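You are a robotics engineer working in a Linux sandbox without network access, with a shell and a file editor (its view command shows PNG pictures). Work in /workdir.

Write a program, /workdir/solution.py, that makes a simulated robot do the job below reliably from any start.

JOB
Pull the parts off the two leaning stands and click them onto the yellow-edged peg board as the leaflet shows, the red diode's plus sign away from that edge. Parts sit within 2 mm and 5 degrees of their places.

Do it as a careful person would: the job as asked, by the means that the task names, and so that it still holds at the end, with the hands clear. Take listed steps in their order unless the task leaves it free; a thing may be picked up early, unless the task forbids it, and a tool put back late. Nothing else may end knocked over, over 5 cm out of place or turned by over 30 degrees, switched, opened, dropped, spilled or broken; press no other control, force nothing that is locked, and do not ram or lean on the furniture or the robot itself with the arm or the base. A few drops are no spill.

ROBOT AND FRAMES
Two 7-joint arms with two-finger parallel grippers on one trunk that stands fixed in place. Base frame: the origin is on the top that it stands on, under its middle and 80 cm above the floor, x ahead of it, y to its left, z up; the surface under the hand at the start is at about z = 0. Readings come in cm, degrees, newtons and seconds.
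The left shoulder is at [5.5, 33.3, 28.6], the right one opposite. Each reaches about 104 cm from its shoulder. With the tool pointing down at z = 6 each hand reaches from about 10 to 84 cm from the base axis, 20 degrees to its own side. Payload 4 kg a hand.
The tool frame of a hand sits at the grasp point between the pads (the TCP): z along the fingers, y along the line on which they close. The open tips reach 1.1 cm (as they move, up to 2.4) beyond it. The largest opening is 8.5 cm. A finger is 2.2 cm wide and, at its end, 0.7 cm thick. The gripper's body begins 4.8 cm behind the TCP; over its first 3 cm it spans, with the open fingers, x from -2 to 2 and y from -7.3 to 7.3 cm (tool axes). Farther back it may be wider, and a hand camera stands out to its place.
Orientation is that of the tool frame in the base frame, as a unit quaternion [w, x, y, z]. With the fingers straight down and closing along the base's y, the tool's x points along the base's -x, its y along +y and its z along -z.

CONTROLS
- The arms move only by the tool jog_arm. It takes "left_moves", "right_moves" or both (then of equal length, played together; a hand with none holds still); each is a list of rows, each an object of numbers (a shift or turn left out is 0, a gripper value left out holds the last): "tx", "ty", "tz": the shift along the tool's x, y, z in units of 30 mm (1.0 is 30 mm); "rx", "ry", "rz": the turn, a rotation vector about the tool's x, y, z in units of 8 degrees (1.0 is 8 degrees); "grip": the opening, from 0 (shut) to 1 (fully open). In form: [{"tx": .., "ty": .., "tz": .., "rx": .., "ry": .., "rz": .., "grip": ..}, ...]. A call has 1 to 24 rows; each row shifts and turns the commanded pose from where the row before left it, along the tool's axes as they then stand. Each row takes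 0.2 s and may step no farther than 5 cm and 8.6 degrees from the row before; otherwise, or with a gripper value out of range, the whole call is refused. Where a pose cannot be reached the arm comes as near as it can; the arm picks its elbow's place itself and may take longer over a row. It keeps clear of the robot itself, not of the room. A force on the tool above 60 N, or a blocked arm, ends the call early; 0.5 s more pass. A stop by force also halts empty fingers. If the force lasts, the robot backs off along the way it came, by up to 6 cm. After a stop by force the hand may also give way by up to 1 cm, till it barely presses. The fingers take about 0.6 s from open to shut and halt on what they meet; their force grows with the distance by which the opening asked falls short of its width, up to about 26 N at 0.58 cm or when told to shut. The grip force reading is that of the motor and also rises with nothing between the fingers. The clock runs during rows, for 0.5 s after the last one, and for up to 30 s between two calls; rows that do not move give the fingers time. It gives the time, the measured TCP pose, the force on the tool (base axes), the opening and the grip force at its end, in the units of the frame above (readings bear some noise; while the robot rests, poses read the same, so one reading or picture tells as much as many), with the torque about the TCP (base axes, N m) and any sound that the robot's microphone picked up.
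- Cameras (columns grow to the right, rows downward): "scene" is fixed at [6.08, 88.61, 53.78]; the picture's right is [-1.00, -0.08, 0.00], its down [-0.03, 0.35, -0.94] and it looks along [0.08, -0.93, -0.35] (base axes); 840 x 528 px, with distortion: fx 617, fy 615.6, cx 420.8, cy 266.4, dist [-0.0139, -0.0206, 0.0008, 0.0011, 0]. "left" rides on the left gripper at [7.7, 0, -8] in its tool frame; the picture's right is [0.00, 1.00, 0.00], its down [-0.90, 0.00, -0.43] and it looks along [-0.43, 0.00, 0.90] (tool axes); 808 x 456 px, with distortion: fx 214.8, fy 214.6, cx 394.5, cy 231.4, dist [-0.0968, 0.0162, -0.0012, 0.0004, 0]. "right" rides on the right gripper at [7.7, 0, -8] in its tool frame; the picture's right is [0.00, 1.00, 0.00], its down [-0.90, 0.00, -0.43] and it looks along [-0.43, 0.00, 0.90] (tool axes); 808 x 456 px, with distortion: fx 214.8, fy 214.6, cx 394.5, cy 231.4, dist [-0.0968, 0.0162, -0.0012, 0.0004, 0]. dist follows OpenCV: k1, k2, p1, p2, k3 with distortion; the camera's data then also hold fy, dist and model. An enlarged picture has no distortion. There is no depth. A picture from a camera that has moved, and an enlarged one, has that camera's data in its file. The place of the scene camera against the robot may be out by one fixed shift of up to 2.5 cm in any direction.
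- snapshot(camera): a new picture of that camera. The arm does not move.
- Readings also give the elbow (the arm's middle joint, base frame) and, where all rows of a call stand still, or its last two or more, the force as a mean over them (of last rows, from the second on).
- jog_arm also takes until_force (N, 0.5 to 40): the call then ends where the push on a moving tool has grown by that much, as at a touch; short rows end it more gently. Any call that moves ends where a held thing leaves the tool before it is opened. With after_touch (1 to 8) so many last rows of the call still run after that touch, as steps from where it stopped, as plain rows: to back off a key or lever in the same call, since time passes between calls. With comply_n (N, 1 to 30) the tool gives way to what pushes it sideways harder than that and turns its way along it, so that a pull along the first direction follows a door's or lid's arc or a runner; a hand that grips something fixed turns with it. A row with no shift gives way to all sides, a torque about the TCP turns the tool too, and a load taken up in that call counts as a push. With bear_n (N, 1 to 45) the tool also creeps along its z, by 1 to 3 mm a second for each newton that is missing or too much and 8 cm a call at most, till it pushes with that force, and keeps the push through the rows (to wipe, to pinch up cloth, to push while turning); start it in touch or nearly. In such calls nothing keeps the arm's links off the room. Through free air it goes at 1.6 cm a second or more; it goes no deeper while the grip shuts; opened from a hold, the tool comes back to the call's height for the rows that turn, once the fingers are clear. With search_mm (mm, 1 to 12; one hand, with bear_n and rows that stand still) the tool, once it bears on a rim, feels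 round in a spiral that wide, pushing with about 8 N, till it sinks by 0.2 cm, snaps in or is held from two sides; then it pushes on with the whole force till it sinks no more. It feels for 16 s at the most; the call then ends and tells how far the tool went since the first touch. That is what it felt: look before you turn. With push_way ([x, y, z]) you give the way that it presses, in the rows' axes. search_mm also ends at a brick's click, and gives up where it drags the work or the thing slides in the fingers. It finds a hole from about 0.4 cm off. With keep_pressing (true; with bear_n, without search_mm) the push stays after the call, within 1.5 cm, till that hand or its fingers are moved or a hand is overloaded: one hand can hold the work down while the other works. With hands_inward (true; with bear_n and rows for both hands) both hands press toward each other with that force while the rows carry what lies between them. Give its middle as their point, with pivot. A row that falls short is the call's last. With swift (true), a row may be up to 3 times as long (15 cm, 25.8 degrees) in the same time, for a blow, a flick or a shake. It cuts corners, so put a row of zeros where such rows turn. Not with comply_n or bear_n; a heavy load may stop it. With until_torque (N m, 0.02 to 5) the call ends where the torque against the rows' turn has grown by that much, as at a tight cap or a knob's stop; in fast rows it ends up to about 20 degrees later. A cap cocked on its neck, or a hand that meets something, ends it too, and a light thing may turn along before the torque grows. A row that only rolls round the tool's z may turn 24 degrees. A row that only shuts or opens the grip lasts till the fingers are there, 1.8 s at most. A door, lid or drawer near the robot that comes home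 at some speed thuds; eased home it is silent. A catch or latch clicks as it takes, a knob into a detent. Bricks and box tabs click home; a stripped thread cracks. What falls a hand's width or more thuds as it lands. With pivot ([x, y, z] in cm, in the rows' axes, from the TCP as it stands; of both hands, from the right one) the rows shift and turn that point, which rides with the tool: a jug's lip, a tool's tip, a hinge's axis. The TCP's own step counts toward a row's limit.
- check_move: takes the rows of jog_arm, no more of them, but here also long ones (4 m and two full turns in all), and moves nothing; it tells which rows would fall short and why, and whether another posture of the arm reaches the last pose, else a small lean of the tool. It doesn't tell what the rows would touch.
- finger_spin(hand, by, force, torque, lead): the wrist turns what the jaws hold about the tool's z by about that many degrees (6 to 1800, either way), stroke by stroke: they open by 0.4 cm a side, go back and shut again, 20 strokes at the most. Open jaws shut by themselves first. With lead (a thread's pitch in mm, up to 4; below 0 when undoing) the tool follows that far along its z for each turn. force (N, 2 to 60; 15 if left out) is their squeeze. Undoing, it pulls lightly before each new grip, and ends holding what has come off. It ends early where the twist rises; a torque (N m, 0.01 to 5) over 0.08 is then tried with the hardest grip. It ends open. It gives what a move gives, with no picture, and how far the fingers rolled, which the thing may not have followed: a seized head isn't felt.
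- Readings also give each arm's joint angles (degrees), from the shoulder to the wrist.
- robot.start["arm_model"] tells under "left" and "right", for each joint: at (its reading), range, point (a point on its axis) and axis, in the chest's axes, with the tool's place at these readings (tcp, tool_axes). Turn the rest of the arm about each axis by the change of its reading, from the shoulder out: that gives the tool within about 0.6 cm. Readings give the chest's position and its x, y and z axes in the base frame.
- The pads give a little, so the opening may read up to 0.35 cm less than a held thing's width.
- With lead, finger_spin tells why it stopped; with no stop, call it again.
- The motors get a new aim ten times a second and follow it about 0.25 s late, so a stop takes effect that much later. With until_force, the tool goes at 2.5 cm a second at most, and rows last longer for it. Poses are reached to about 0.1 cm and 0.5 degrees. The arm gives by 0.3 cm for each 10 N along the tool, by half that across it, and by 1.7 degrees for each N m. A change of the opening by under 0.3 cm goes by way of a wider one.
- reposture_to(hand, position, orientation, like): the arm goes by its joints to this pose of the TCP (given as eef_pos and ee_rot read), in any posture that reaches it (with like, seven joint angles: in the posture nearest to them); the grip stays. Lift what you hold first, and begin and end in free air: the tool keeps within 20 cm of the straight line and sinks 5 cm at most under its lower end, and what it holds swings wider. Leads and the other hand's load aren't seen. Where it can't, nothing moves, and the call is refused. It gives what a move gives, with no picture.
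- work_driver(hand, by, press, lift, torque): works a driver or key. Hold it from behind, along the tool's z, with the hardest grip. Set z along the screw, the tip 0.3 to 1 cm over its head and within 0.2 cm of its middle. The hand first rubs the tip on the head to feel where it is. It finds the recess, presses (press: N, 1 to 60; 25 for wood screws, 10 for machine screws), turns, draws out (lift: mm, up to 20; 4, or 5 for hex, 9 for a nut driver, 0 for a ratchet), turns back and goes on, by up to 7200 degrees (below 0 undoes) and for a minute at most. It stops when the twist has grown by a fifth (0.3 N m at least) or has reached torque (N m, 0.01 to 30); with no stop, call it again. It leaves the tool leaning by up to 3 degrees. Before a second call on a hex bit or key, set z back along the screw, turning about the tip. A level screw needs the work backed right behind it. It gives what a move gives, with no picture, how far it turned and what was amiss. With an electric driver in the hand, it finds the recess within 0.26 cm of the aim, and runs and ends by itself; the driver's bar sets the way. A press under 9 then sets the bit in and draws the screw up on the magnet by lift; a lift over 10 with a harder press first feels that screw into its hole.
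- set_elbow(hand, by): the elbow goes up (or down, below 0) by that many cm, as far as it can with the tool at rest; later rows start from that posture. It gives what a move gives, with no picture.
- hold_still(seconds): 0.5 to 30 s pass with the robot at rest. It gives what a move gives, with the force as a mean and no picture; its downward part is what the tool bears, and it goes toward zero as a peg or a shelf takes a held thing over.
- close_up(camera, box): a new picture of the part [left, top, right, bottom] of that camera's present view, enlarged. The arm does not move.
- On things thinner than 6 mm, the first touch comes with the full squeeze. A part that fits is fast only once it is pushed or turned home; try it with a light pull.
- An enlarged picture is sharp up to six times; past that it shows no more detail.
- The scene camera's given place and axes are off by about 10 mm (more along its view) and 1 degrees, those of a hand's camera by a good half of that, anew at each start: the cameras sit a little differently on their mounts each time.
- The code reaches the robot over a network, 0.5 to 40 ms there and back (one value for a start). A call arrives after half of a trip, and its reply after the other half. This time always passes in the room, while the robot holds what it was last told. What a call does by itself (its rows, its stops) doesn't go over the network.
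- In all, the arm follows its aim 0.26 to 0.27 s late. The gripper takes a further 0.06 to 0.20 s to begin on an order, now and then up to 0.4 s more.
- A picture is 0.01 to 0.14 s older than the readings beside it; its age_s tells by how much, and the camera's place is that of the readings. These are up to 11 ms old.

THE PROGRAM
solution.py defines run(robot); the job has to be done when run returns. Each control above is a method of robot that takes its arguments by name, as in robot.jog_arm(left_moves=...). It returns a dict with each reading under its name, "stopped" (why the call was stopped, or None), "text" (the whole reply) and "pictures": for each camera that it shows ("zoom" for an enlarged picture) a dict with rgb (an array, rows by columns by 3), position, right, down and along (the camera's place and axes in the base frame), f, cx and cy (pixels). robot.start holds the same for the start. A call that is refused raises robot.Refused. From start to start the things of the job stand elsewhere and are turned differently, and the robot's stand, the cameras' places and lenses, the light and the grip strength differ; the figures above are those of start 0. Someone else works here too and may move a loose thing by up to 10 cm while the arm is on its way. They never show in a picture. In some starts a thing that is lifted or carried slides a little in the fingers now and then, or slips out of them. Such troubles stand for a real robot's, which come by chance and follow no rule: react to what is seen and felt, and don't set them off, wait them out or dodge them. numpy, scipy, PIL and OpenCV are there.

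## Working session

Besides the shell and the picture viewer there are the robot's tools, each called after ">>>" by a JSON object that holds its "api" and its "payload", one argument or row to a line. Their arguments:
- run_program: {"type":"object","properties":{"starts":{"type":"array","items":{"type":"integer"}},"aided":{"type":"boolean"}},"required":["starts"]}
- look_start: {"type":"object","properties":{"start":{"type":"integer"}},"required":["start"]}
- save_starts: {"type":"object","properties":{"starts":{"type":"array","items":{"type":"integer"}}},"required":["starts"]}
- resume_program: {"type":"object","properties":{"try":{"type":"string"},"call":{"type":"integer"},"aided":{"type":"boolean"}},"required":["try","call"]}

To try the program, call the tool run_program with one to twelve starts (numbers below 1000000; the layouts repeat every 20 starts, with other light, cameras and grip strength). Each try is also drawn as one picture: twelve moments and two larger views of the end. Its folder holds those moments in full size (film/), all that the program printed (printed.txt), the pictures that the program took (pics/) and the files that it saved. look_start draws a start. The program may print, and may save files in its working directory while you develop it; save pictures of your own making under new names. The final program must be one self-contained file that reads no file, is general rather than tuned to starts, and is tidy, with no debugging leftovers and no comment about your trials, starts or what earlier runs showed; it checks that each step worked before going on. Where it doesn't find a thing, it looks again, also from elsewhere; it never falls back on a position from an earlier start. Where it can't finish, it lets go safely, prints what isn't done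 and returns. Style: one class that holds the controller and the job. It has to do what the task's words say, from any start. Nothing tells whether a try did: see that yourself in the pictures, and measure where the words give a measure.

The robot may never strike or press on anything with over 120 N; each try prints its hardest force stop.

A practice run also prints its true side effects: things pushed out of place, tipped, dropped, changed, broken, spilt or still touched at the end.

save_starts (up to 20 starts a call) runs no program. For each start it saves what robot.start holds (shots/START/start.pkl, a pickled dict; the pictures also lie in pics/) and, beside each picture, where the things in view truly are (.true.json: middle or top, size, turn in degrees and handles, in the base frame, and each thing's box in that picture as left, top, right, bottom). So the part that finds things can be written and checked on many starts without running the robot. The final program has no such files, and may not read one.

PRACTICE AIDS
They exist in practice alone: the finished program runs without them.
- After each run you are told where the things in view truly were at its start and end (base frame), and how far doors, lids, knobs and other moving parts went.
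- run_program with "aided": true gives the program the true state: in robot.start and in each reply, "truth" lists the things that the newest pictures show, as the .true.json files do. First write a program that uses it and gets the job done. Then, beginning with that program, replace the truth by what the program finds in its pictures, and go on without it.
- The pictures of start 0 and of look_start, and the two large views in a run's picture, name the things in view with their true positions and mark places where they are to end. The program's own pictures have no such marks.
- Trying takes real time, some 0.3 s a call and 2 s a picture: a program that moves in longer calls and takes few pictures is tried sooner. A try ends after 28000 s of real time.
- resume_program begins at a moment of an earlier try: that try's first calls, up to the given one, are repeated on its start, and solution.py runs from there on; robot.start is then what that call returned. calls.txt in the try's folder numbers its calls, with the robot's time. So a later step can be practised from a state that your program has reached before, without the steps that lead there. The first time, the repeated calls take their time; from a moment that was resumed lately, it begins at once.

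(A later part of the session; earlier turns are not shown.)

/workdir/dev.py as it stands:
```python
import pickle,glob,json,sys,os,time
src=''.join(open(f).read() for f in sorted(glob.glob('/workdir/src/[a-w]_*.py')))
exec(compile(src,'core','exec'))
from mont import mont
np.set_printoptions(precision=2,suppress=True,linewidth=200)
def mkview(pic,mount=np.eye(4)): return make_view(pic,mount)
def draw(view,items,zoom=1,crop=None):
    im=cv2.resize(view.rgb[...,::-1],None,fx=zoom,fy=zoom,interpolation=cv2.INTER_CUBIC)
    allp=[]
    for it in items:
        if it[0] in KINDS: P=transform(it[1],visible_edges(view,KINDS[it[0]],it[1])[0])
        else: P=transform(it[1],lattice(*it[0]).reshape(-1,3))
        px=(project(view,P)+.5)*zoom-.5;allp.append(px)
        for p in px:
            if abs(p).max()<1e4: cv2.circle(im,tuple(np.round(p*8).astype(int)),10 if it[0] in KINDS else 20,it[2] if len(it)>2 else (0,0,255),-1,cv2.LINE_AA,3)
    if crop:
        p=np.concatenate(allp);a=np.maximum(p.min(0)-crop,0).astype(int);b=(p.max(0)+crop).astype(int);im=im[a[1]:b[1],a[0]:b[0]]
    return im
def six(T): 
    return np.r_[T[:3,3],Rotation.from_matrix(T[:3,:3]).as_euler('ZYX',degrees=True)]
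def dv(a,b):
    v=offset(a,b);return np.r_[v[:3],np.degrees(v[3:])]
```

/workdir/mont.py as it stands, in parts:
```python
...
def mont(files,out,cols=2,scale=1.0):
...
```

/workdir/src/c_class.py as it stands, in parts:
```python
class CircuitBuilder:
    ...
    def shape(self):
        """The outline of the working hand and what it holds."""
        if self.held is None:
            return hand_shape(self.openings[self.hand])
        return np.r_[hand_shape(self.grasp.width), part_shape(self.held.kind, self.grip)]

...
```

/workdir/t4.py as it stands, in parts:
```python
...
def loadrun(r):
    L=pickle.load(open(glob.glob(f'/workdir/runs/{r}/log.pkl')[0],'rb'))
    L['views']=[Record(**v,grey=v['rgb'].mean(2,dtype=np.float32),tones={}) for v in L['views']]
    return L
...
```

```bash
cd /workdir; for s in 51 52 53; do echo == $s; grep -E "TROUBLE|SEARCH|FOUND|handover|plan|DROP|searched|tapped|end:|Error" runs/028_start$s/log.txt | cut -c1-220 | awk '!(/no medium link can/ && c++>2)'; done
```

```text
== 51
[70 131 r] plan ('supply', 0.5, 1, 0, 90) 33 left (0, 0, 24) [ 25.02  57.89   4.38  -7.3  -37.96  -0.17] 
[92 167 l] DROP supply [ 24.4   55.3   11.67  -6.94 -38.17  -0.21]
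[93 169 l] TROUBLE the supply has slipped out of the fingers
[113 195 l] SEARCH supply [24.39 55.31  2.    0.    0.    0.  ] 0.7037037037037037 0 [ 21.5   55.79   2.49  -7.54 -36.7    3.3 ]
[131 254 l] FOUND 0.9702602230483272 0 [ 21.59  55.76   2.3   -6.96 -37.39  -0.52] ('true', array([ 0.04, -0.07,  1.35]), -98.0, 38)
[131 254 l] plan ('supply', 0.5, 1, 0, 90) 37 left (0, 0, 36) [ 21.59  55.76   2.3   -6.96 -37.39  -0.37] 
[161 298 l] plan ('fuse', 4, 0, 0, 0) 49 left (90, 0, 24) [ 23.76  48.2    4.43  -7.19 -38.09   0.01] 
[193 359 l] plan ('sounder', 4, 3, 0, 90) 20 left (180, 0, -12) [ 36.1   57.88  13.09  -7.59 -38.06   0.11] 
[223 403 l] plan ('resistor', 6, 1, 0, 90) 96 left (0, 0, 24) [ 35.47  52.31  13.13  -7.13 -38.08  -0.5 ] [ 12.5   17.14   0.   -90.     0.     0.  ]
[242 437 l] DROP resistor [ 34.81  50.29  18.91  -7.28 -38.54  -0.67]
[243 439 l] TROUBLE the resistor has slipped out of the fingers
[263 465 l] SEARCH resistor [34.8  50.28  2.    0.    0.    0.  ] 0.8974358974358975 0 [ 34.04  51.19  12.03 172.71  37.75  -0.28]
[281 521 l] FOUND 0.9959016393442623 0 [ 34.09  51.18  12.03  -7.44 -37.64  -0.32] ('true', array([ 0.05, -0.02,  0.55]), -8.0, 38)
[281 521 l] plan ('resistor', 6, 1, 0, 90) 101 left (180, 0, -24) [ 34.09  51.18  12.03  -7.44 -37.64  -0.33] [ 12.5   17.16   0.   -90.     0.     0.  ]
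[307 573 l] plan ('resistor', 6, 1, 0, 90) 20 right (270, 0, 0) [ 12.5   17.16   0.   -90.     0.     0.  ] 
[347 637 r] plan ('long link', 3, 6, 0, 0) 5 right (0, 0, 0) [ 21.24  14.45   6.11   4.05 -37.85  -0.11] 
[381 690 r] plan ('medium link', 6, 5, 0, 90) 61 left (270, 0, 36) [ 30.25  15.1   12.99   3.94 -37.59  -0.18] 
[404 747 l] DROP medium link [ 31.97  18.32  17.71  41.69 -25.5  -40.09]
[405 749 l] TROUBLE the medium link has slipped out of the fingers
[427 786 l] SEARCH medium link [31.95 18.29  2.    0.    0.    0.  ] 0.9335664335664335 0 [ 29.48  23.3    1.45 166.94  -0.54   1.27]
[444 838 l] FOUND 0.9658703071672355 180 [ 29.51  23.3    1.52 -13.04   0.07   0.81] ('true', array([0.09, 0.02, 0.18]), -13.0, 180)
[444 838 l] plan flip 11 right (180, 0, 12)
[474 902 l] handover 0 [-0.06 -0.03  0.2   0.02 -2.78  0.07] 0.032184533078968514 -2.6678154669210317
[486 924 l] TROUBLE no medium link can be brought to its seat
[495 935 l] TROUBLE no medium link can be brought to its seat
[499 941 l] TROUBLE no medium link can be brought to its seat
[565 1031 l] end: real 1755 s, lowest elbow 44 {'reposture_to': 112.7, 'snapshot': 82.0, 'close_up': 137.5, 'check_move': 229.7, 'jog_arm': 785.7, 'set_elbow': 70.3} cpu 324
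== 52
[74 123 r] plan ('supply', 0.5, 1, 0, 90) 161 right (180, 2, -42) [ 17.15  33.22   4.46   0.65 -37.98   0.37] [20.   0.3  0.  90.   0.   0. ]
[100 170 r] plan ('supply', 0.5, 1, 0, 90) 35 right (90, 0, -12) [20.   0.3  0.  90.   0.   0. ] 
[134 216 r] plan ('fuse', 4, 0, 0, 0) 20 right (180, 0, -12) [ 17.17  23.43   4.38   0.89 -38.01  -0.07] 
[150 240 r] DROP fuse [ 18.55  21.47   7.72   0.74 -38.24   0.19]
[151 242 r] TROUBLE the fuse has slipped out of the fingers
[170 262 r] SEARCH fuse [18.54 21.49  2.    0.    0.    0.  ] 0.758957654723127 180 [ 19.23  17.03   0.44 169.64  -1.75  -1.89]
[187 310 r] FOUND 0.739413680781759 180 [ 19.24  17.11   0.48 169.84  -0.81 -18.92] ('true', array([0.04, 0.01, 0.03]), -10.0, 180)
[187 310 r] plan flip 1 right (0, 0, 0)
[211 351 l] handover 0 [ -0.06  -0.27  -0.06  -0.85  -0.23 180.  ] 0.02730482447778826 -2.672695175522212
[223 371 l] plan ('fuse', 4, 0, 0, 0) 2 left (180, np.float64(-2.672695175522212), 0) [ 38.02  -0.97  39.92   1.79  -0.23 -90.94] 
[230 381 l] TROUBLE the fuse has slipped out of the fingers
[249 398 l] SEARCH fuse [27.62  6.69  2.    0.    0.    0.  ] 0.922509225092251 0 [27.83  6.77  1.33 88.65  0.14 -4.  ]
[265 441 l] FOUND 0.940959409594096 0 [ 27.81   6.77   1.35 -91.4   -0.23   1.17] ('true', array([-0.13, -0.1 ,  0.45]), -91.0, 0)
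[265 441 l] plan ('fuse', 4, 0, 0, 0) 2 left (180, 0, 0) [ 27.81   6.77   1.35 -91.4   -0.23   0.7 ] 
[292 481 l] plan ('sounder', 4, 3, 0, 90) 29 right (0, 0, 24) [ 28.11  34.84  13.02   0.87 -37.96  -0.1 ] 
[329 541 r] plan ('resistor', 6, 1, 0, 90) 20 right (0, 0, 24) [ 28.16  29.18  13.01   1.04 -37.87  -0.18] 
[349 572 r] DROP resistor [33.21  1.04  6.98 -1.5   0.01 -0.09]
[350 574 r] TROUBLE the resistor has slipped out of the fingers
[370 599 r] SEARCH resistor [33.26  1.1   2.    0.    0.    0.  ] 0.9713114754098361 0 [ 33.15   0.97   1.2  178.25   0.37  -0.18]
[386 648 r] FOUND 0.9877049180327869 0 [33.15  0.97  1.24 -1.75 -0.22 -0.55] ('true', array([-0.05,  0.13,  0.56]), -2.0, 0)
[386 648 r] plan ('resistor', 6, 1, 0, 90) 0 right (180, 0, 0) [33.15  0.97  1.24 -1.75 -0.22 -0.33] 
[418 695 r] plan ('long link', 3, 6, 0, 0) 5 left (0, 0, 0) [ 23.94 -10.41   6.15   7.81 -37.93  -0.12] 
[442 740 l] DROP long link [41.41  6.51  7.63 77.73 -1.81 -5.43]
[443 742 l] TROUBLE the long link has slipped out of the fingers
[464 762 l] SEARCH long link [41.41  6.5   2.    0.    0.    0.  ] 0.8843683083511777 0 [ 42.06   4.85   1.45  70.82   0.47 -27.93]
[480 807 l] FOUND 0.8264642082429501 180 [ 42.12   4.87   1.47  70.83   0.03 -29.21] ('true', array([0.05, 0.1 , 0.33]), 71.0, 150)
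[480 807 l] plan flip 36 right (180, 0, 0)
[502 854 r] TROUBLE the fingers missed the long link
[522 874 r] SEARCH long link [41.91  4.95  2.    0.    0.    0.  ] 0.854251012145749 0 [  42.15    4.87    1.48 -110.26   -0.5    14.1 ]
[538 919 r] FOUND 0.9532520325203252 180 [  42.16    4.87    1.47 -110.23   -0.37   16.45] ('true', array([-0.1 , -0.03,  0.25]), 70.0, 166)
[538 919 r] plan flip 0 right (0, 0, 0)
[558 962 l] handover 0 [  0.11  -0.12   0.04   1.12  -0.09 179.69] 0.010119943117423702 -2.6898800568825765
[571 983 l] plan ('long link', 3, 6, 0, 0) 0 left (180, np.float64(-2.6898800568825765), 0) [ 38.02  -0.5   39.96   1.59  -0.35 -90.09] 
[587 1003 l] plan ('medium link', 6, 5, 0, 90) 1 left (0, 0, 0) [ 32.65  -9.22  13.05   7.82 -37.79  -0.19] 
[604 1033 l] DROP medium link [ 29.49  -6.86  13.84   7.66 -37.77  -0.08]
[605 1035 l] TROUBLE the medium link has slipped out of the fingers
[623 1058 l] SEARCH medium link [29.49 -6.86  2.    0.    0.    0.  ] 0.8955823293172691 0 [40.72  1.81  1.2  94.47 -0.44 -3.66]
[638 1102 l] FOUND 0.8245614035087719 180 [40.65  1.9   1.17 94.04  0.12  5.59] ('true', array([0.1 , 0.06, 0.22]), 94.0, 180)
[638 1102 l] plan flip 7 left (180, 0, 0)
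[659 1142 r] handover 0 [-0.26  0.08 -0.02  0.04 -0.2  -0.37] 0.1598978090390517 -2.5401021909609485
[672 1162 r] plan ('medium link', 6, 5, 0, 90) 0 right (180, np.float64(-2.5401021909609485), 0) [38.    0.64 39.93  0.26  0.4  89.07] 
[687 1180 r] plan ('medium link', 2, 0, 1, 0) 7 left (0, 0, 0) [ 33.35 -14.71  13.09   7.85 -37.89  -0.13] 
[711 1226 l] DROP medium link [28.37  3.6  11.07 59.08 -6.78 -8.33]
[712 1227 l] TROUBLE the medium link has slipped out of the fingers
[731 1246 l] SEARCH medium link [28.3   3.56  2.    0.    0.    0.  ] 0.8785714285714286 0 [ 29.79   2.7    1.93  87.    11.4  -13.55]
[747 1296 l] FOUND 0.8767605633802817 0 [29.73  2.73  1.97 87.14 10.3  -9.63] ('true', array([0.1 , 0.08, 0.38]), 87.0, 14)
[747 1296 l] plan ('medium link', 2, 0, 1, 0) 10 right (180, 0, 12) [29.73  2.73  1.97 87.14 10.3  -5.78] 
[784 1356 r] plan ('long link', 1, 4, 1, 90) 6 left (0, 0, 0) [ 24.64 -15.92   6.22   7.81 -37.86  -0.13] 
[811 1407 l] DROP long link [ 39.01  14.82   9.61 178.28  -0.11   0.  ]
[812 1409 l] TROUBLE the long link has slipped out of the fingers
[833 1431 l] SEARCH long link [39.01 14.82  2.    0.    0.    0.  ] 0.8824742268041237 0 [39.21 14.85  2.18 -2.26  0.08  8.16]
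[848 1474 l] FOUND 0.8716356107660456 0 [ 39.22  14.83   2.14 177.82  -0.01  -3.74] ('true', array([ 0.12, -0.09,  0.45]), 178.0, 0)
[848 1474 l] plan ('long link', 1, 4, 1, 90) 4 right (0, 0, 0) [ 39.22  14.83   2.14 177.82  -0.01  -2.25] 
[882 1535 r] plan ('diode', 6, 3, 1, -90) 7 right (0, 0, 12) [ 28.23  23.63  13.08   0.98 -37.99  -0.18] 
[902 1569 r] DROP diode [  31.74    9.12   11.41 -100.44   -9.2    18.2 ]
[903 1571 r] TROUBLE the diode has slipped out of the fingers
[922 1588 r] SEARCH diode [31.75  9.12  2.    0.    0.    0.  ] 0.43 180 [21.46 16.9  -0.28 -0.16 -0.46 -5.46]
[938 1635 r] SEARCH diode [ 36.16   9.24   1.1  -91.66  -0.04   0.18] 0.29850746268656714 180 [28.94 23.45  0.65  0.83  0.18 25.21]
[962 1686 r] SEARCH diode [ 22.69  29.12   8.64 -89.13  -0.03  37.95] 0.4215686274509804 180 [  24.94   38.07   10.61 -146.43   59.81  -11.81]
[978 1730 r] SEARCH diode [ 28.03 -15.52   8.67 -82.19  -0.06  37.75] 0.38831615120274915 180 [ 27.7  -31.56   8.03  88.07   0.67 -31.31]
[994 1778 r] SEARCH diode [ 18.16   9.24   1.1  -91.66  -0.04   0.18] 0.4983164983164983 180 [21.63 16.86 -0.22 -0.2  -0.1  -2.91]
[1008 1822 r] SEARCH diode [ 50.16   9.24   1.1  -91.66  -0.04   0.18] 0.1991701244813278 0 [39.28 15.57  1.98 -0.24  0.19 16.65]
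[1029 1882 l] SEARCH diode [31.75  9.12  2.    0.    0.    0.  ] 0.5644599303135889 180 [29.05 23.38  0.42  0.63  0.04 -9.16]
[1060 1955 l] SEARCH diode [ 36.16   9.24   1.1  -91.66  -0.04   0.18] 0.5526315789473685 180 [28.97 23.39  0.52  0.4  -0.13 -5.95]
[1095 2080 l] SEARCH diode [ 22.69  29.12   8.64 -89.13  -0.03  37.95] 0.4013377926421405 180 [ 26.54  42.27  12.28  89.64   1.13 -34.44]
[1111 2129 l] SEARCH diode [ 28.03 -15.52   8.67 -82.19  -0.06  37.75] 0.37666666666666665 180 [ 37.09  -3.25  16.23   2.24 -24.61  24.9 ]
[1127 2181 l] SEARCH diode [ 18.16   9.24   1.1  -91.66  -0.04   0.18] 0.5445544554455446 180 [21.66 16.91 -0.02 -0.33 -0.27 28.47]
[1142 2227 l] SEARCH diode [ 50.16   9.24   1.1  -91.66  -0.04   0.18] 0.21487603305785125 0 [ 42.37  14.38   1.54 178.42   0.29 -13.  ]
[1147 2267 l] end: real 4000 s, lowest elbow 38 {'reposture_to': 197.6, 'snapshot': 107.1, 'close_up': 297.4, 'check_move': 749.8, 'jog_arm': 1374.6, 'set_elbow': 182.4} cpu 1078
== 53
[66 111 r] plan ('supply', 0.5, 1, 0, 90) 20 right (0, 0, 24) [ 29.72  33.33   4.44  -2.64 -38.15   0.09] 
[84 138 r] DROP supply [ 29.06  30.21   9.18  -2.48 -38.48   0.1 ]
[85 140 r] TROUBLE the supply has slipped out of the fingers
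[105 164 r] SEARCH supply [29.06 30.21  2.    0.    0.    0.  ] 0.6926229508196722 0 [ 26.34  30.51   2.53  -2.96 -37.     3.87]
[138 251 r] SEARCH supply [ 31.51   7.96   1.08 -84.67  -0.18  -0.13] 0.31057268722466963 180 [  32.53   20.19    0.73 -174.34   -1.2   -17.57]
[153 298 r] SEARCH supply [ 35.14  28.7    8.62 -92.63   0.08  38.29] 0.688715953307393 0 [ 26.34  30.43   2.48  -2.33 -34.5   -2.39]
[171 364 r] FOUND 0.9457364341085271 0 [ 26.41  30.43   2.37  -2.86 -37.29  -0.59] ('true', array([-0.1 ,  0.01,  1.37]), -93.0, 38)
[171 364 r] plan ('supply', 0.5, 1, 0, 90) 26 right (0, 0, 36) [ 26.41  30.43   2.37  -2.86 -37.29  -0.27] 
[202 410 r] plan ('fuse', 4, 0, 0, 0) 8 right (0, 0, 12) [ 29.32  23.36   4.36  -2.69 -38.29   0.1 ] 
[218 432 r] DROP fuse [ 27.54  16.33   8.83 -15.88 -30.24   7.43]
[219 434 r] TROUBLE the fuse has slipped out of the fingers
[237 451 r] SEARCH fuse [27.52 16.34  2.    0.    0.    0.  ] 0.8571428571428571 180 [ 31.66  18.63   0.7    5.02   0.03 -38.88]
[253 495 r] FOUND 0.8869257950530035 180 [ 31.63  18.65   0.75   5.18   0.26 -38.67] ('true', array([-0.11, -0.02,  0.44]), 6.0, 38)
[253 495 r] plan flip 33 right (270, 0, 36)
[274 535 l] handover 180 [-0.32 -0.49  0.04 -0.01 -0.19 -0.23] 0.324511623448565 0
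[289 556 l] plan flip 0 left (0, 0, 0)
[294 562 r] handover 0 [ 0.06  0.15  0.04 -0.16 -1.72  0.56] 0.1515439079716785 -2.5484560920283217
[309 584 r] plan ('fuse', 4, 0, 0, 0) 0 right (0, np.float64(-2.5484560920283217), 0) [  38.05    0.75   39.93 -178.53   -0.45  -91.44] 
[323 617 r] searched [-0.55 -0.32  0.52  0.05 -0.09 -0.25] [-8.7, 1.6, 7.1] False
[324 618 r] TROUBLE the fuse does not go into its seat
[328 620 r] plan ('fuse', 4, 0, 0, 0) 40 right (0, np.float64(-2.5484560920283217), 0) [  38.05    0.75   39.93 -178.53   -0.45  -91.44] 
[340 644 r] TROUBLE the fuse has slipped out of the fingers
[342 645 r] TROUBLE the right hand was stopped on its way: stopped in row 3 (right hand): the held thing left the tool; the commanded pose is now the measured one
[361 664 r] SEARCH fuse [23.84  4.53  2.    0.    0.    0.  ] 0.8419117647058824 0 [23.77  4.03  1.23 98.75  0.04  1.9 ]
[377 708 r] FOUND 0.9630996309963099 0 [ 23.81   4.02   1.23 -81.18   0.04  -0.05] ('true', array([-0.1 , -0.1 ,  0.47]), -81.0, 0)
[377 708 r] plan ('sounder', 4, 3, 0, 90) 6 right (180, 0, 0) [ 40.91  34.05  13.05  -2.91 -37.85   0.21] 
[403 758 r] searched [-0.22  0.01 -0.01 -0.13  0.58 -0.15] [-0.3, -0.3, 1.1] True
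[408 763 r] plan ('resistor', 6, 1, 0, 90) 3 right (180, 0, 0) [ 40.64  28.45  13.03  -2.91 -37.85   0.21] 
[437 803 r] searched [-0.21  0.02 -0.04 -0.33  0.96 -0.06] [0.8, 0.1, 0.9] True
[442 808 r] plan ('long link', 3, 6, 0, 0) 5 right (0, 0, 0) [ 34.41  -7.16   6.13  -1.71 -38.43   0.08] 
[458 836 r] DROP long link [ 39.37   7.06   7.82 -79.56  -0.87   5.05]
[459 837 r] TROUBLE the long link has slipped out of the fingers
[479 858 r] SEARCH long link [39.37  7.05  2.    0.    0.    0.  ] 0.931958762886598 0 [ 38.45   4.94   1.38 108.01  -0.78  -7.53]
[496 905 r] FOUND 0.9380165289256198 0 [ 38.42   4.89   1.35 -71.98   0.48   3.29] ('true', array([-0.05, -0.08,  0.45]), -72.0, 2)
[496 905 r] plan ('long link', 3, 6, 0, 0) 12 right (0, 0, 12) [ 38.42   4.89   1.35 -71.98   0.48   1.97] 
[524 950 r] plan ('medium link', 6, 5, 0, 90) 12 right (0, 0, 12) [ 43.25  -7.62  13.01  -1.96 -37.76   0.17] 
[553 997 r] plan ('medium link', 2, 0, 1, 0) 4 right (0, 0, 0) [ 43.05 -13.18  13.05  -2.01 -37.84   0.1 ] 
[582 1046 r] searched [ 0.08 -0.07 -0.03  0.43  0.76 -0.17] [-0.4, 0.0, -0.1] True
[587 1050 r] plan ('long link', 1, 4, 1, 90) 6 left (0, 0, 0) [ 34.25 -12.87   6.21  -1.91 -37.76   0.13] 
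[611 1098 l] DROP long link [  33.83   13.56    8.31 -173.35   -0.22   -0.13]
[612 1100 l] TROUBLE the long link has slipped out of the fingers
[634 1122 l] SEARCH long link [33.85 13.58  2.    0.    0.    0.  ] 0.8938775510204081 0 [33.7  15.02  1.81 20.25  2.36 -1.64]
[649 1166 l] FOUND 0.9325153374233128 0 [  33.68   15.06    1.85 -159.76   -2.07   -5.05] ('true', array([0.15, 0.09, 0.46]), -160.0, 2)
[649 1166 l] plan ('long link', 1, 4, 1, 90) 49 right (0, 2.8, 12) [  33.68   15.06    1.85 -159.76   -2.07   -3.03] 
[684 1227 r] plan ('diode', 6, 3, 1, -90) 2 right (0, 0, 0) [ 40.37  22.86  13.02  -2.91 -37.85   0.21] 
[719 1276 r] plan ('medium link', 4, 5, 1, 90) 5 left (0, 0, 0) [ 31.79 -18.33   4.4   -1.55 -37.92   0.15] 
[740 1321 l] DROP medium link [ 35.32  -2.35   9.74 111.19   5.59 -13.43]
[741 1323 l] TROUBLE the medium link has slipped out of the fingers
[765 1346 l] SEARCH medium link [35.31 -2.31  2.    0.    0.    0.  ] 0.9337979094076655 0 [ 31.54  -3.66   0.1  175.89   0.53  -2.1 ]
[782 1393 l] FOUND 0.926056338028169 0 [31.52 -3.66  0.08 -4.04 -0.13  3.65] ('true', array([-0.01, -0.11,  0.43]), -4.0, 0)
[782 1393 l] plan ('medium link', 4, 5, 1, 90) 114 left (90, 0, 24) [31.52 -3.66  0.08 -4.04 -0.13  2.19] 
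[809 1436 l] searched [-0.13 -0.    0.1   0.49  0.38 -0.12] [-1.8, -0.7, 0.2] True
[814 1442 l] plan ('medium link', 4, 1, 1, 90) 3 left (0, 0, 0) [ 42.83 -18.64  13.02  -1.56 -38.     0.17] 
[846 1489 l] plan ('short link', 5.5, 6, 1, 0) 6 right (0, 0, 0) [ 34.95  25.95   8.78  -2.79 -37.82   0.11] 
[880 1544 r] plan ('short link', 5.5, 0, 1, 0) 6 left (0, 0, 0) [ 37.29 -18.49   8.7   -1.66 -38.28   0.11] 
[902 1584 l] DROP short link [ 28.7   -7.11   8.71  47.94 -11.56 -13.22]
[903 1586 l] TROUBLE the short link has slipped out of the fingers
[923 1606 l] SEARCH short link [28.72 -7.11  2.    0.    0.    0.  ] 0.8924731182795699 0 [ 25.83  -8.52   0.54   7.93 -13.33  -2.69]
[939 1646 l] FOUND 0.9081081081081082 0 [ 25.84  -8.52   0.54   7.88 -13.9   -2.78] ('true', array([-0.13, -0.07,  0.51]), 8.0, 13)
[939 1646 l] plan ('short link', 5.5, 0, 1, 0) 2 left (180, 0, 0) [ 25.84  -8.52   0.54   7.88 -13.9   -1.67] 
[973 1701 l] end: real 3001 s, lowest elbow 45 {'reposture_to': 120.1, 'snapshot': 96.4, 'close_up': 241.8, 'check_move': 403.5, 'jog_arm': 1373.1, 'set_elbow': 121.2} cpu 627
```

View /workdir/runs/028_start52/film.png

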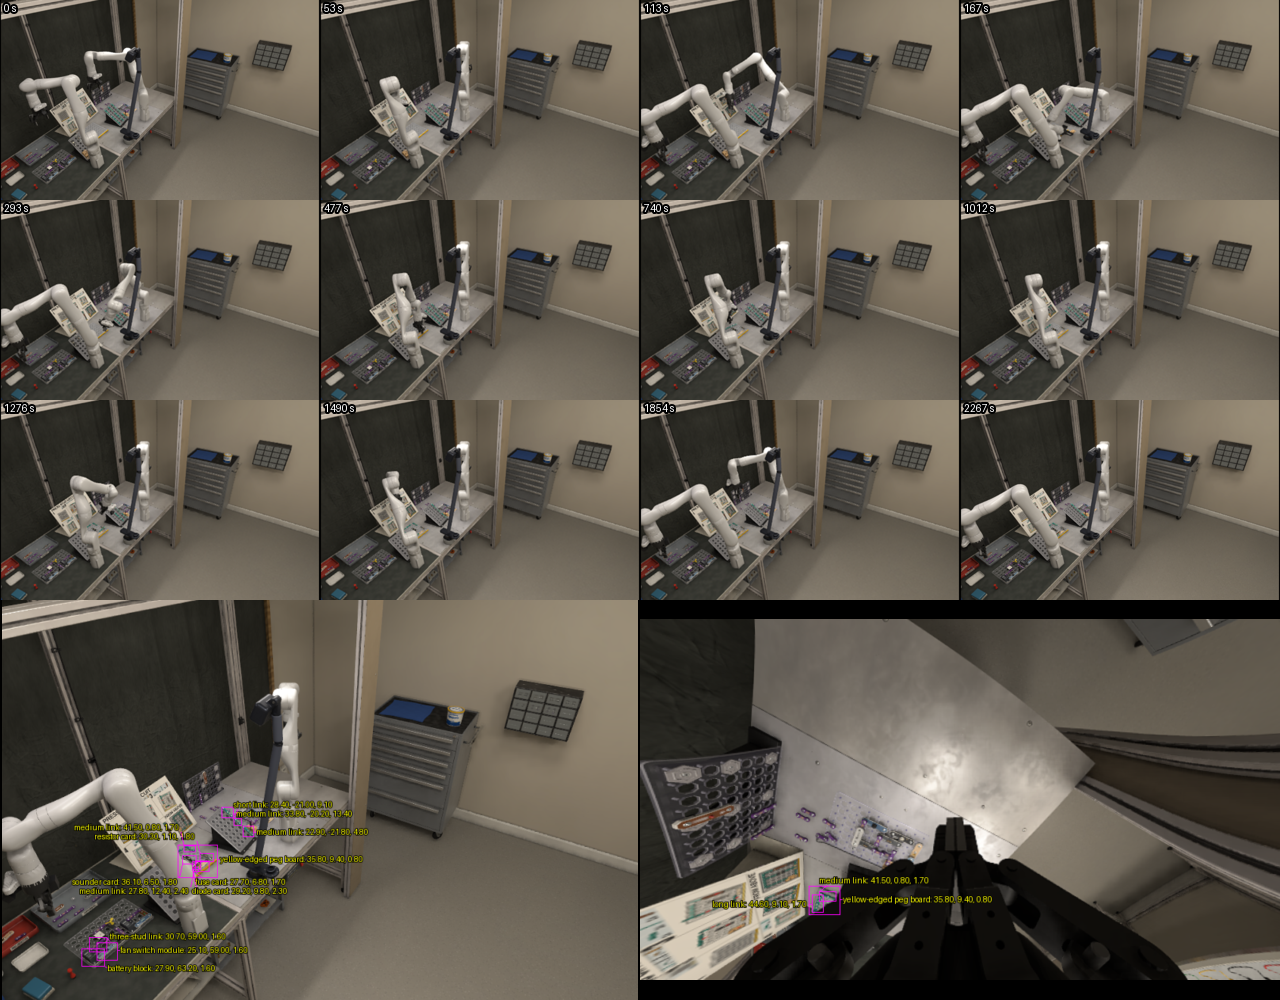

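```bash
cd /workdir; sed -n '/^\[211 /,/^\[232 /p' runs/028_start52/log.txt | cut -c1-230 | head -50; echo; sed -n '/^\[309 /,/^\[343 /p' runs/028_start53/log.txt | cut -c1-230 | head -70; cat t4.py; cat mont.py
```

```text
[211 351 l] handover 0 [ -0.06  -0.27  -0.06  -0.85  -0.23 180.  ] 0.02730482447778826 -2.672695175522212
[214 354 l] follow travel [35.07  7.07 39.75  1.91 -0.21 89.17] [-13  21  -3 134 -83  93  65] [ 0.05  0.05 -0.04]
[215 354 l] check fuse [ 0.01 -0.05 -0.04 -0.11  0.12 -0.02] 0.96
[217 357 l] follow close_in [35.24  2.54 39.85  1.79 -0.23 89.06] [ -6  21  -6 134 -91  88  65] [-0.09 -0.   -0.  ]
[219 360 l] at [-0.05 -0.06  0.06 -0.03 -0.09 -0.  ]
[220 361 l] closed 1.3 2.06 [1.4, 4.6, 5.3]
[223 371 r]   reposture [-59  14   0  88   0  78   0] [-58  14   1  88  -1  78   1]
[223 371 l] plan ('fuse', 4, 0, 0, 0) 2 left (180, np.float64(-2.672695175522212), 0) [ 38.02  -0.97  39.92   1.79  -0.23 -90.94] 
[227 378 l] follow travel [ 27.76   9.39  10.24 -91.66  -0.06 179.9 ] [ 42  22  -7 126   4  32  40] [0.03 0.04 0.04]
[230 381 l]   jog_arm ['stopped in row 9 (left hand): the held thing left the tool; the commanded pose is now the measured one']
[230 381 l] TROUBLE the fuse has slipped out of the fingers
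[232 383 l] follow travel [ 27.72   9.38  10.13 -91.78  -0.08 179.92] [ 41  22  -7 126   5  32  40] [-0.04 -0.03  0.09]

[309 584 l]   reposture [-59  14   0  88   0  78   0] [-59  14   0  88   0  78   0]
[309 584 r] plan ('fuse', 4, 0, 0, 0) 0 right (0, np.float64(-2.5484560920283217), 0) [  38.05    0.75   39.93 -178.53   -0.45  -91.44] 
[313 591 r] follow travel [ 23.27   6.92  10.18  95.38  -0.   179.98] [ 66  32   0 106   0  42  29] [ 0.05 -0.01 -0.07]
[316 594 r] follow close_in [  23.26    6.88    5.68   95.38   -0.05 -180.  ] [ 66  37  -1 108   1  35  28] [-0.   -0.08  0.06]
[317 594 r] refit True [ 0.02  0.01  0.02 -0.03  0.09 -0.01]
[317 594 r] grip [-0.36 -0.09 -0.01  0.44 -1.59  1.64] 0.38
[322 600 r]   jog_arm ['stopped in row 5 touch']
[322 600 r] pressed [-0.01 -0.07  0.62 -0.27 -0.23  0.08] [-0.7, -0.9, 1.4] False
[323 617 r]   jog_arm ['the right tool went since the first touch: [-0.35, 0.51, -0.09]']
[323 617 r] searched [-0.55 -0.32  0.52  0.05 -0.09 -0.25] [-8.7, 1.6, 7.1] False
[324 618 r] TROUBLE the fuse does not go into its seat
[326 620 r] follow travel [  23.64    6.27    9.69   93.67   -1.68 -179.62] [ 63  32  -3 108   1  39  28] [-0.19  0.37  0.26]
[328 620 r] plan ('fuse', 4, 0, 0, 0) 40 right (0, np.float64(-2.5484560920283217), 0) [  38.05    0.75   39.93 -178.53   -0.45  -91.44] 
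[330 622 r] follow travel [  23.89    6.13   10.26   94.62   -1.62 -179.55] [ 62  31  -3 108   1  40  29] [-0.16  0.25  0.2 ]
[333 625 r] follow close_in [  23.85    6.25    5.77   94.59   -1.67 -179.53] [ 62  36  -4 110   1  33  29] [-0.17  0.15  0.11]
[334 625 r] refit True [ 0.01  0.   -0.01  0.01  0.06 -0.02]
[334 625 r] grip [-0.26  0.15  0.08 -0.3   0.63 -5.03] 0.37
[339 631 r]   jog_arm ['stopped in row 4 touch']
[339 631 r] pressed [-0.12  0.12  0.91  0.07  0.23 -0.12] [0.5, -0.3, 1.7] False
[340 644 r]   jog_arm ['the right tool went since the first touch: [-0.23, 0.27, -0.16]', 'heard: snap', 'stopped in row 2 (right hand): it sank and bears again, or is held from two sides; the commanded pose is now the measured on
[340 644 r] TROUBLE the fuse has slipped out of the fingers
[342 645 r]   jog_arm ['stopped in row 3 (right hand): the held thing left the tool; the commanded pose is now the measured one']
[342 645 r] TROUBLE the right hand was stopped on its way: stopped in row 3 (right hand): the held thing left the tool; the commanded pose is now the measured one
[344 647 r] follow travel [ 23.06   6.68   9.17 100.14   0.22 178.47] [ 65  32  -4 107   5  40  28] [ 0.03 -0.03 -0.03]
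[350 652 r] follow travel [  23.82   -3.08   24.     90.      0.   -180.  ] [ 56  10  -4 108   1  62  30] [ 0.07  0.11 -0.07]
[355 657 r] follow travel [  21.94    9.19   24.73  152.19   28.88 -171.5 ] [ 78  36 -12  76  28  91  56] [0.07 0.02 0.01]
[360 664 r] follow travel [ 28.25   4.54  24.86   0.    30.   180.  ] [ 52  35  13  77 -26  93 -36] [-0.04 -0.05  0.01]
[361 664 r] SEARCH fuse [23.84  4.53  2.    0.    0.    0.  ] 0.8419117647058824 0 [23.77  4.03  1.23 98.75  0.04  1.9 ]
[365 698 r] follow travel [ 16.17   4.04  23.23  -0.     0.   180.  ] [ 86  15  15 104  -5  62 -69] [ 0.12 -0.02  0.01]
[370 702 r] follow travel [ 28.19   4.04  24.09   0.    30.   180.  ] [ 53  35  15  78 -27  92 -34] [ 0.04 -0.04 -0.09]
[375 708 r] follow travel [ 19.09   5.91  23.96 117.81  28.88 171.5 ] [84 31 -6 85 24 86 24] [ 0.07 -0.05  0.03]
[377 708 r] FOUND 0.9630996309963099 0 [ 23.81   4.02   1.23 -81.18   0.04  -0.05] ('true', array([-0.1 , -0.1 ,  0.47]), -81.0, 0)
[377 708 r] plan ('sounder', 4, 3, 0, 90) 6 right (180, 0, 0) [ 40.91  34.05  13.05  -2.91 -37.85   0.21] 
[382 727 r] follow travel [  38.7    34.15   19.89   -2.91  -37.85 -179.79] [ 82  65  17  30  23  79 -82] [0.05 0.03 0.06]
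[383 727 r] check sounder [-0.14  0.09  0.06  0.05 -0.    0.06] 1.0
[385 730 r] follow close_in [  38.56   34.24   15.86   -2.84  -37.85 -179.78] [ 83  66  17  34  23  74 -85] [-0.15 -0.01 -0.12]
[388 733 r] at [-0.05 -0.02  0.1   0.   -0.26  0.03]
[389 734 r] closed 2.16 2.06 [-1.2, -1.2, -0.2]
[395 745 r] follow travel [  32.13    4.96   10.17    6.61   -0.02 -179.96] [ 52  35  -4 101   3  45 -52] [0.09 0.05 0.14]
[398 748 r] follow close_in [  32.11    5.05    5.64    6.61   -0.32 -179.8 ] [ 53  39  -4 102   4  38 -52] [-0.03 -0.    0.18]
[399 748 r] refit True [ 0.02 -0.05  0.03 -0.07 -0.01 -0.01]
[399 748 r] grip [-0.16  0.01  0.11  0.16 -0.02 -0.21] 1.0
[402 752 r]   jog_arm ['stopped in row 8 touch']
[402 752 r] pressed [0.01 0.03 0.31 0.09 0.34 0.3 ] [-0.3, 0.1, 1.2] False
[403 758 r]   jog_arm ['the right tool went since the first touch: [-0.24, -0.03, -0.3]', 'heard: snap', 'stopped in row 2 (right hand): it sank and bears again, or is held from two sides; the commanded pose is now the measured on
[403 758 r] searched [-0.22  0.01 -0.01 -0.13  0.58 -0.15] [-0.3, -0.3, 1.1] True
[407 763 r] follow travel [ 32.06   5.07   9.26   6.65   0.35 179.91] [ 53  36  -4 100   3  44 -52] [-0.01  0.01  0.03]
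[408 763 r] check sounder [-0.01  0.    0.01  0.01  0.22 -0.18] 1.0
[408 763 r] plan ('resistor', 6, 1, 0, 90) 3 right (180, 0, 0) [ 40.64  28.45  13.03  -2.91 -37.85   0.21] 
[413 774 r] follow travel [  38.43   28.55   19.88   -2.91  -37.85 -179.79] [ 85  54  19  54  24  66 -86] [-0.    0.1   0.07]
[414 774 r] check resistor [-0.11  0.08  0.    0.    0.26  0.05] 1.0
[416 776 r] follow close_in [  38.36   28.63   15.82   -2.84  -37.59 -179.82] [ 85  56  19  57  24  62 -88] [ 0.13 -0.01 -0.04]
[420 780 r] at [ 0.   -0.04 -0.04 -0.08  0.22  0.1 ]
[421 781 r] closed 2.08 2.06 [0.6, -0.2, -0.7]
[427 790 r] follow travel [  27.14   -1.18   10.16    6.57   -0.24 -179.91] [ 54  27  -3 116   2  37 -52] [ 0.03  0.05 -0.04]
[430 793 r] follow close_in [  27.21   -1.2     5.65    6.61   -0.26 -179.8 ] [ 55  33  -2 118   3  29 -53] [-0.06 -0.09  0.07]
[431 793 r] refit True [-0.01 -0.04  0.01 -0.05  0.07 -0.04]
[431 793 r] grip [-0.23  0.01 -0.01 -0.17  0.64 -0.25] 1.0
[436 799 r]   jog_arm ['stopped in row 8 touch']
[436 799 r] pressed [-0.02  0.01  0.32 -0.26  0.15  0.06] [0.5, -0.3, -0.2] False
[437 803 r]   jog_arm ['the right tool went since the first touch: [-0.2, -0.03, -0.32]', 'heard: snap', 'stopped in row 2 (right hand): it sank and bears again, or is held from two sides; the commanded pose is now the measured on
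[437 803 r] searched [-0.21  0.02 -0.04 -0.33  0.96 -0.06] [0.8, 0.1, 0.9] True
[441 808 r] follow travel [  27.22   -1.18    9.31    6.77    0.11 -179.88] [ 54  28  -3 116   2  36 -52] [-0.08 -0.12 -0.03]
[442 808 r] check resistor [ 0.01  0.01  0.    0.    0.14 -0.01] 1.0
[442 808 r] plan ('long link', 3, 6, 0, 0) 5 right (0, 0, 0) [ 34.41  -7.16   6.13  -1.71 -38.43   0.08] 
[448 822 r] follow travel [ 29.37  -7.02  12.49 178.29  38.43 179.92] [ 71  26 -12 138  77  44  26] [ 0.02 -0.02  0.05]
[449 822 r] check long link [-0.    0.01  0.01 -0.03 -0.07 -0.05] 0.96
[451 825 r] follow close_in [ 32.18  -7.25   9.02 177.97  37.83 179.82] [ 68  32  -9 139  91  42  15] [-0.02 -0.12  0.04]
[453 827 r] at [-0.06  0.02  0.17  0.23  0.23  0.02]
[454 828 r] closed 1.42 1.38 [0.1, 0.2, 0.3]
from dev import *
def loadrun(r):
    L=pickle.load(open(glob.glob(f'/workdir/runs/{r}/log.pkl')[0],'rb'))
    L['views']=[Record(**v,grey=v['rgb'].mean(2,dtype=np.float32),tones={}) for v in L['views']]
    return L
SRC=[('supply',1,.5,1),('fuse',1,4,1),('short link',1,3,3.5),('sounder',1,0,6),('resistor',1,2,6),('diode',1,4,6),('long link',0,0,2),('long link',0,2,2),('medium link',0,4,1),('short link',0,4,3.5),('medium link',0,0,6),('medium link',0,2,6),('medium link',0,4,6)]
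def src_place(c,r): return shift((c-2)*PITCH,(r-3.5)*PITCH,SEAT)@turn('z',90)
def standviews(pat='021_*'):
    for r in sorted(glob.glob('/workdir/runs/'+pat)):
        L=loadrun(os.path.basename(r))
        for v in [v for v in L['views'] if v.tag=='survey'][:-1]:
            for S in L['stands']:
                c=project(v,S[None,:3,3])[0]
                if np.abs(c-[404,228]).max()<130:
                    f=find_plate(v,S,STAND_HOLES)
                    if f: yield r[-7:],v,f.pose,int(S[1,3]>L['board'][1,3])
import sys,cv2,numpy as np
def mont(files,out,cols=2,scale=1.0):
    ims=[cv2.imread(f) if isinstance(f,str) else f for f in files]
    ims=[cv2.resize(i,None,fx=scale,fy=scale,interpolation=cv2.INTER_AREA if scale<1 else cv2.INTER_CUBIC) if scale!=1 else i for i in ims]
    h=max(i.shape[0] for i in ims);w=max(i.shape[1] for i in ims)
    rows=(len(ims)+cols-1)//cols
    M=np.zeros((rows*h,cols*w,3),np.uint8)
    for k,i in enumerate(ims):
        if i.ndim==2: i=cv2.cvtColor(i,cv2.COLOR_GRAY2BGR)
        M[(k//cols)*h:(k//cols)*h+i.shape[0],(k%cols)*w:(k%cols)*w+i.shape[1]]=i
    cv2.imwrite(out,M)
if __name__=='__main__':
    mont(sys.argv[4:],sys.argv[1],int(sys.argv[2]),float(sys.argv[3]))
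```

```bash
cd /workdir; grep -h -A12 "handover" runs/028_start5*/log.txt | grep -E "handover|closed" | cut -c1-150; echo; grep -h -E "plan \(|closed" runs/02[3-8]_*/log.txt | grep -A1 -E "\(('fuse|'sounder|'diode|'resistor).*\([0-9]+, -?2, " | cut -c1-120 | head -30
python - <<'E'
from t4 import *
L=loadrun('028_start52')
ims=[]
for v in L['views']:
    if v.n in (215,228,231) or 210<=v.n<=212: print(v.n,v.tag,v.rgb.shape);ims.append(v.rgb[...,::-1])
    if 903<v.n<=922 : print(v.n,v.tag,v.rgb.shape);ims.append(v.rgb[...,::-1])
mont([cv2.resize(i,None,fx=520/max(i.shape[:2]),fy=520/max(i.shape[:2])) for i in ims],'v/a.png',3)
E
```

```text
[474 902 l] handover 0 [-0.06 -0.03  0.2   0.02 -2.78  0.07] 0.032184533078968514 -2.6678154669210317
[483 912 l] closed 1.38 1.38 [1.2, 0.1, 0.2]
[211 351 l] handover 0 [ -0.06  -0.27  -0.06  -0.85  -0.23 180.  ] 0.02730482447778826 -2.672695175522212
[220 361 l] closed 1.3 2.06 [1.4, 4.6, 5.3]
[558 962 l] handover 0 [  0.11  -0.12   0.04   1.12  -0.09 179.69] 0.010119943117423702 -2.6898800568825765
[568 973 l] closed 1.38 1.38 [0.0, 1.3, 3.4]
[659 1142 r] handover 0 [-0.26  0.08 -0.02  0.04 -0.2  -0.37] 0.1598978090390517 -2.5401021909609485
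[669 1152 r] closed 1.4 1.38 [0.0, 0.2, 1.3]
[274 535 l] handover 180 [-0.32 -0.49  0.04 -0.01 -0.19 -0.23] 0.324511623448565 0
[286 546 l] closed 2.16 2.06 [-0.3, -0.6, 2.2]
[294 562 r] handover 0 [ 0.06  0.15  0.04 -0.16 -1.72  0.56] 0.1515439079716785 -2.5484560920283217
[306 574 r] closed 1.28 2.06 [0.4, -4.5, 4.4]

211 hand_over (455, 808, 3)
215 check_part (455, 808, 3)
228 press_on (455, 808, 3)
906 find_board (456, 808, 3)
907 find_board (455, 808, 3)
912 search (455, 808, 3)
917 search (455, 808, 3)
922 search (455, 808, 3)
```

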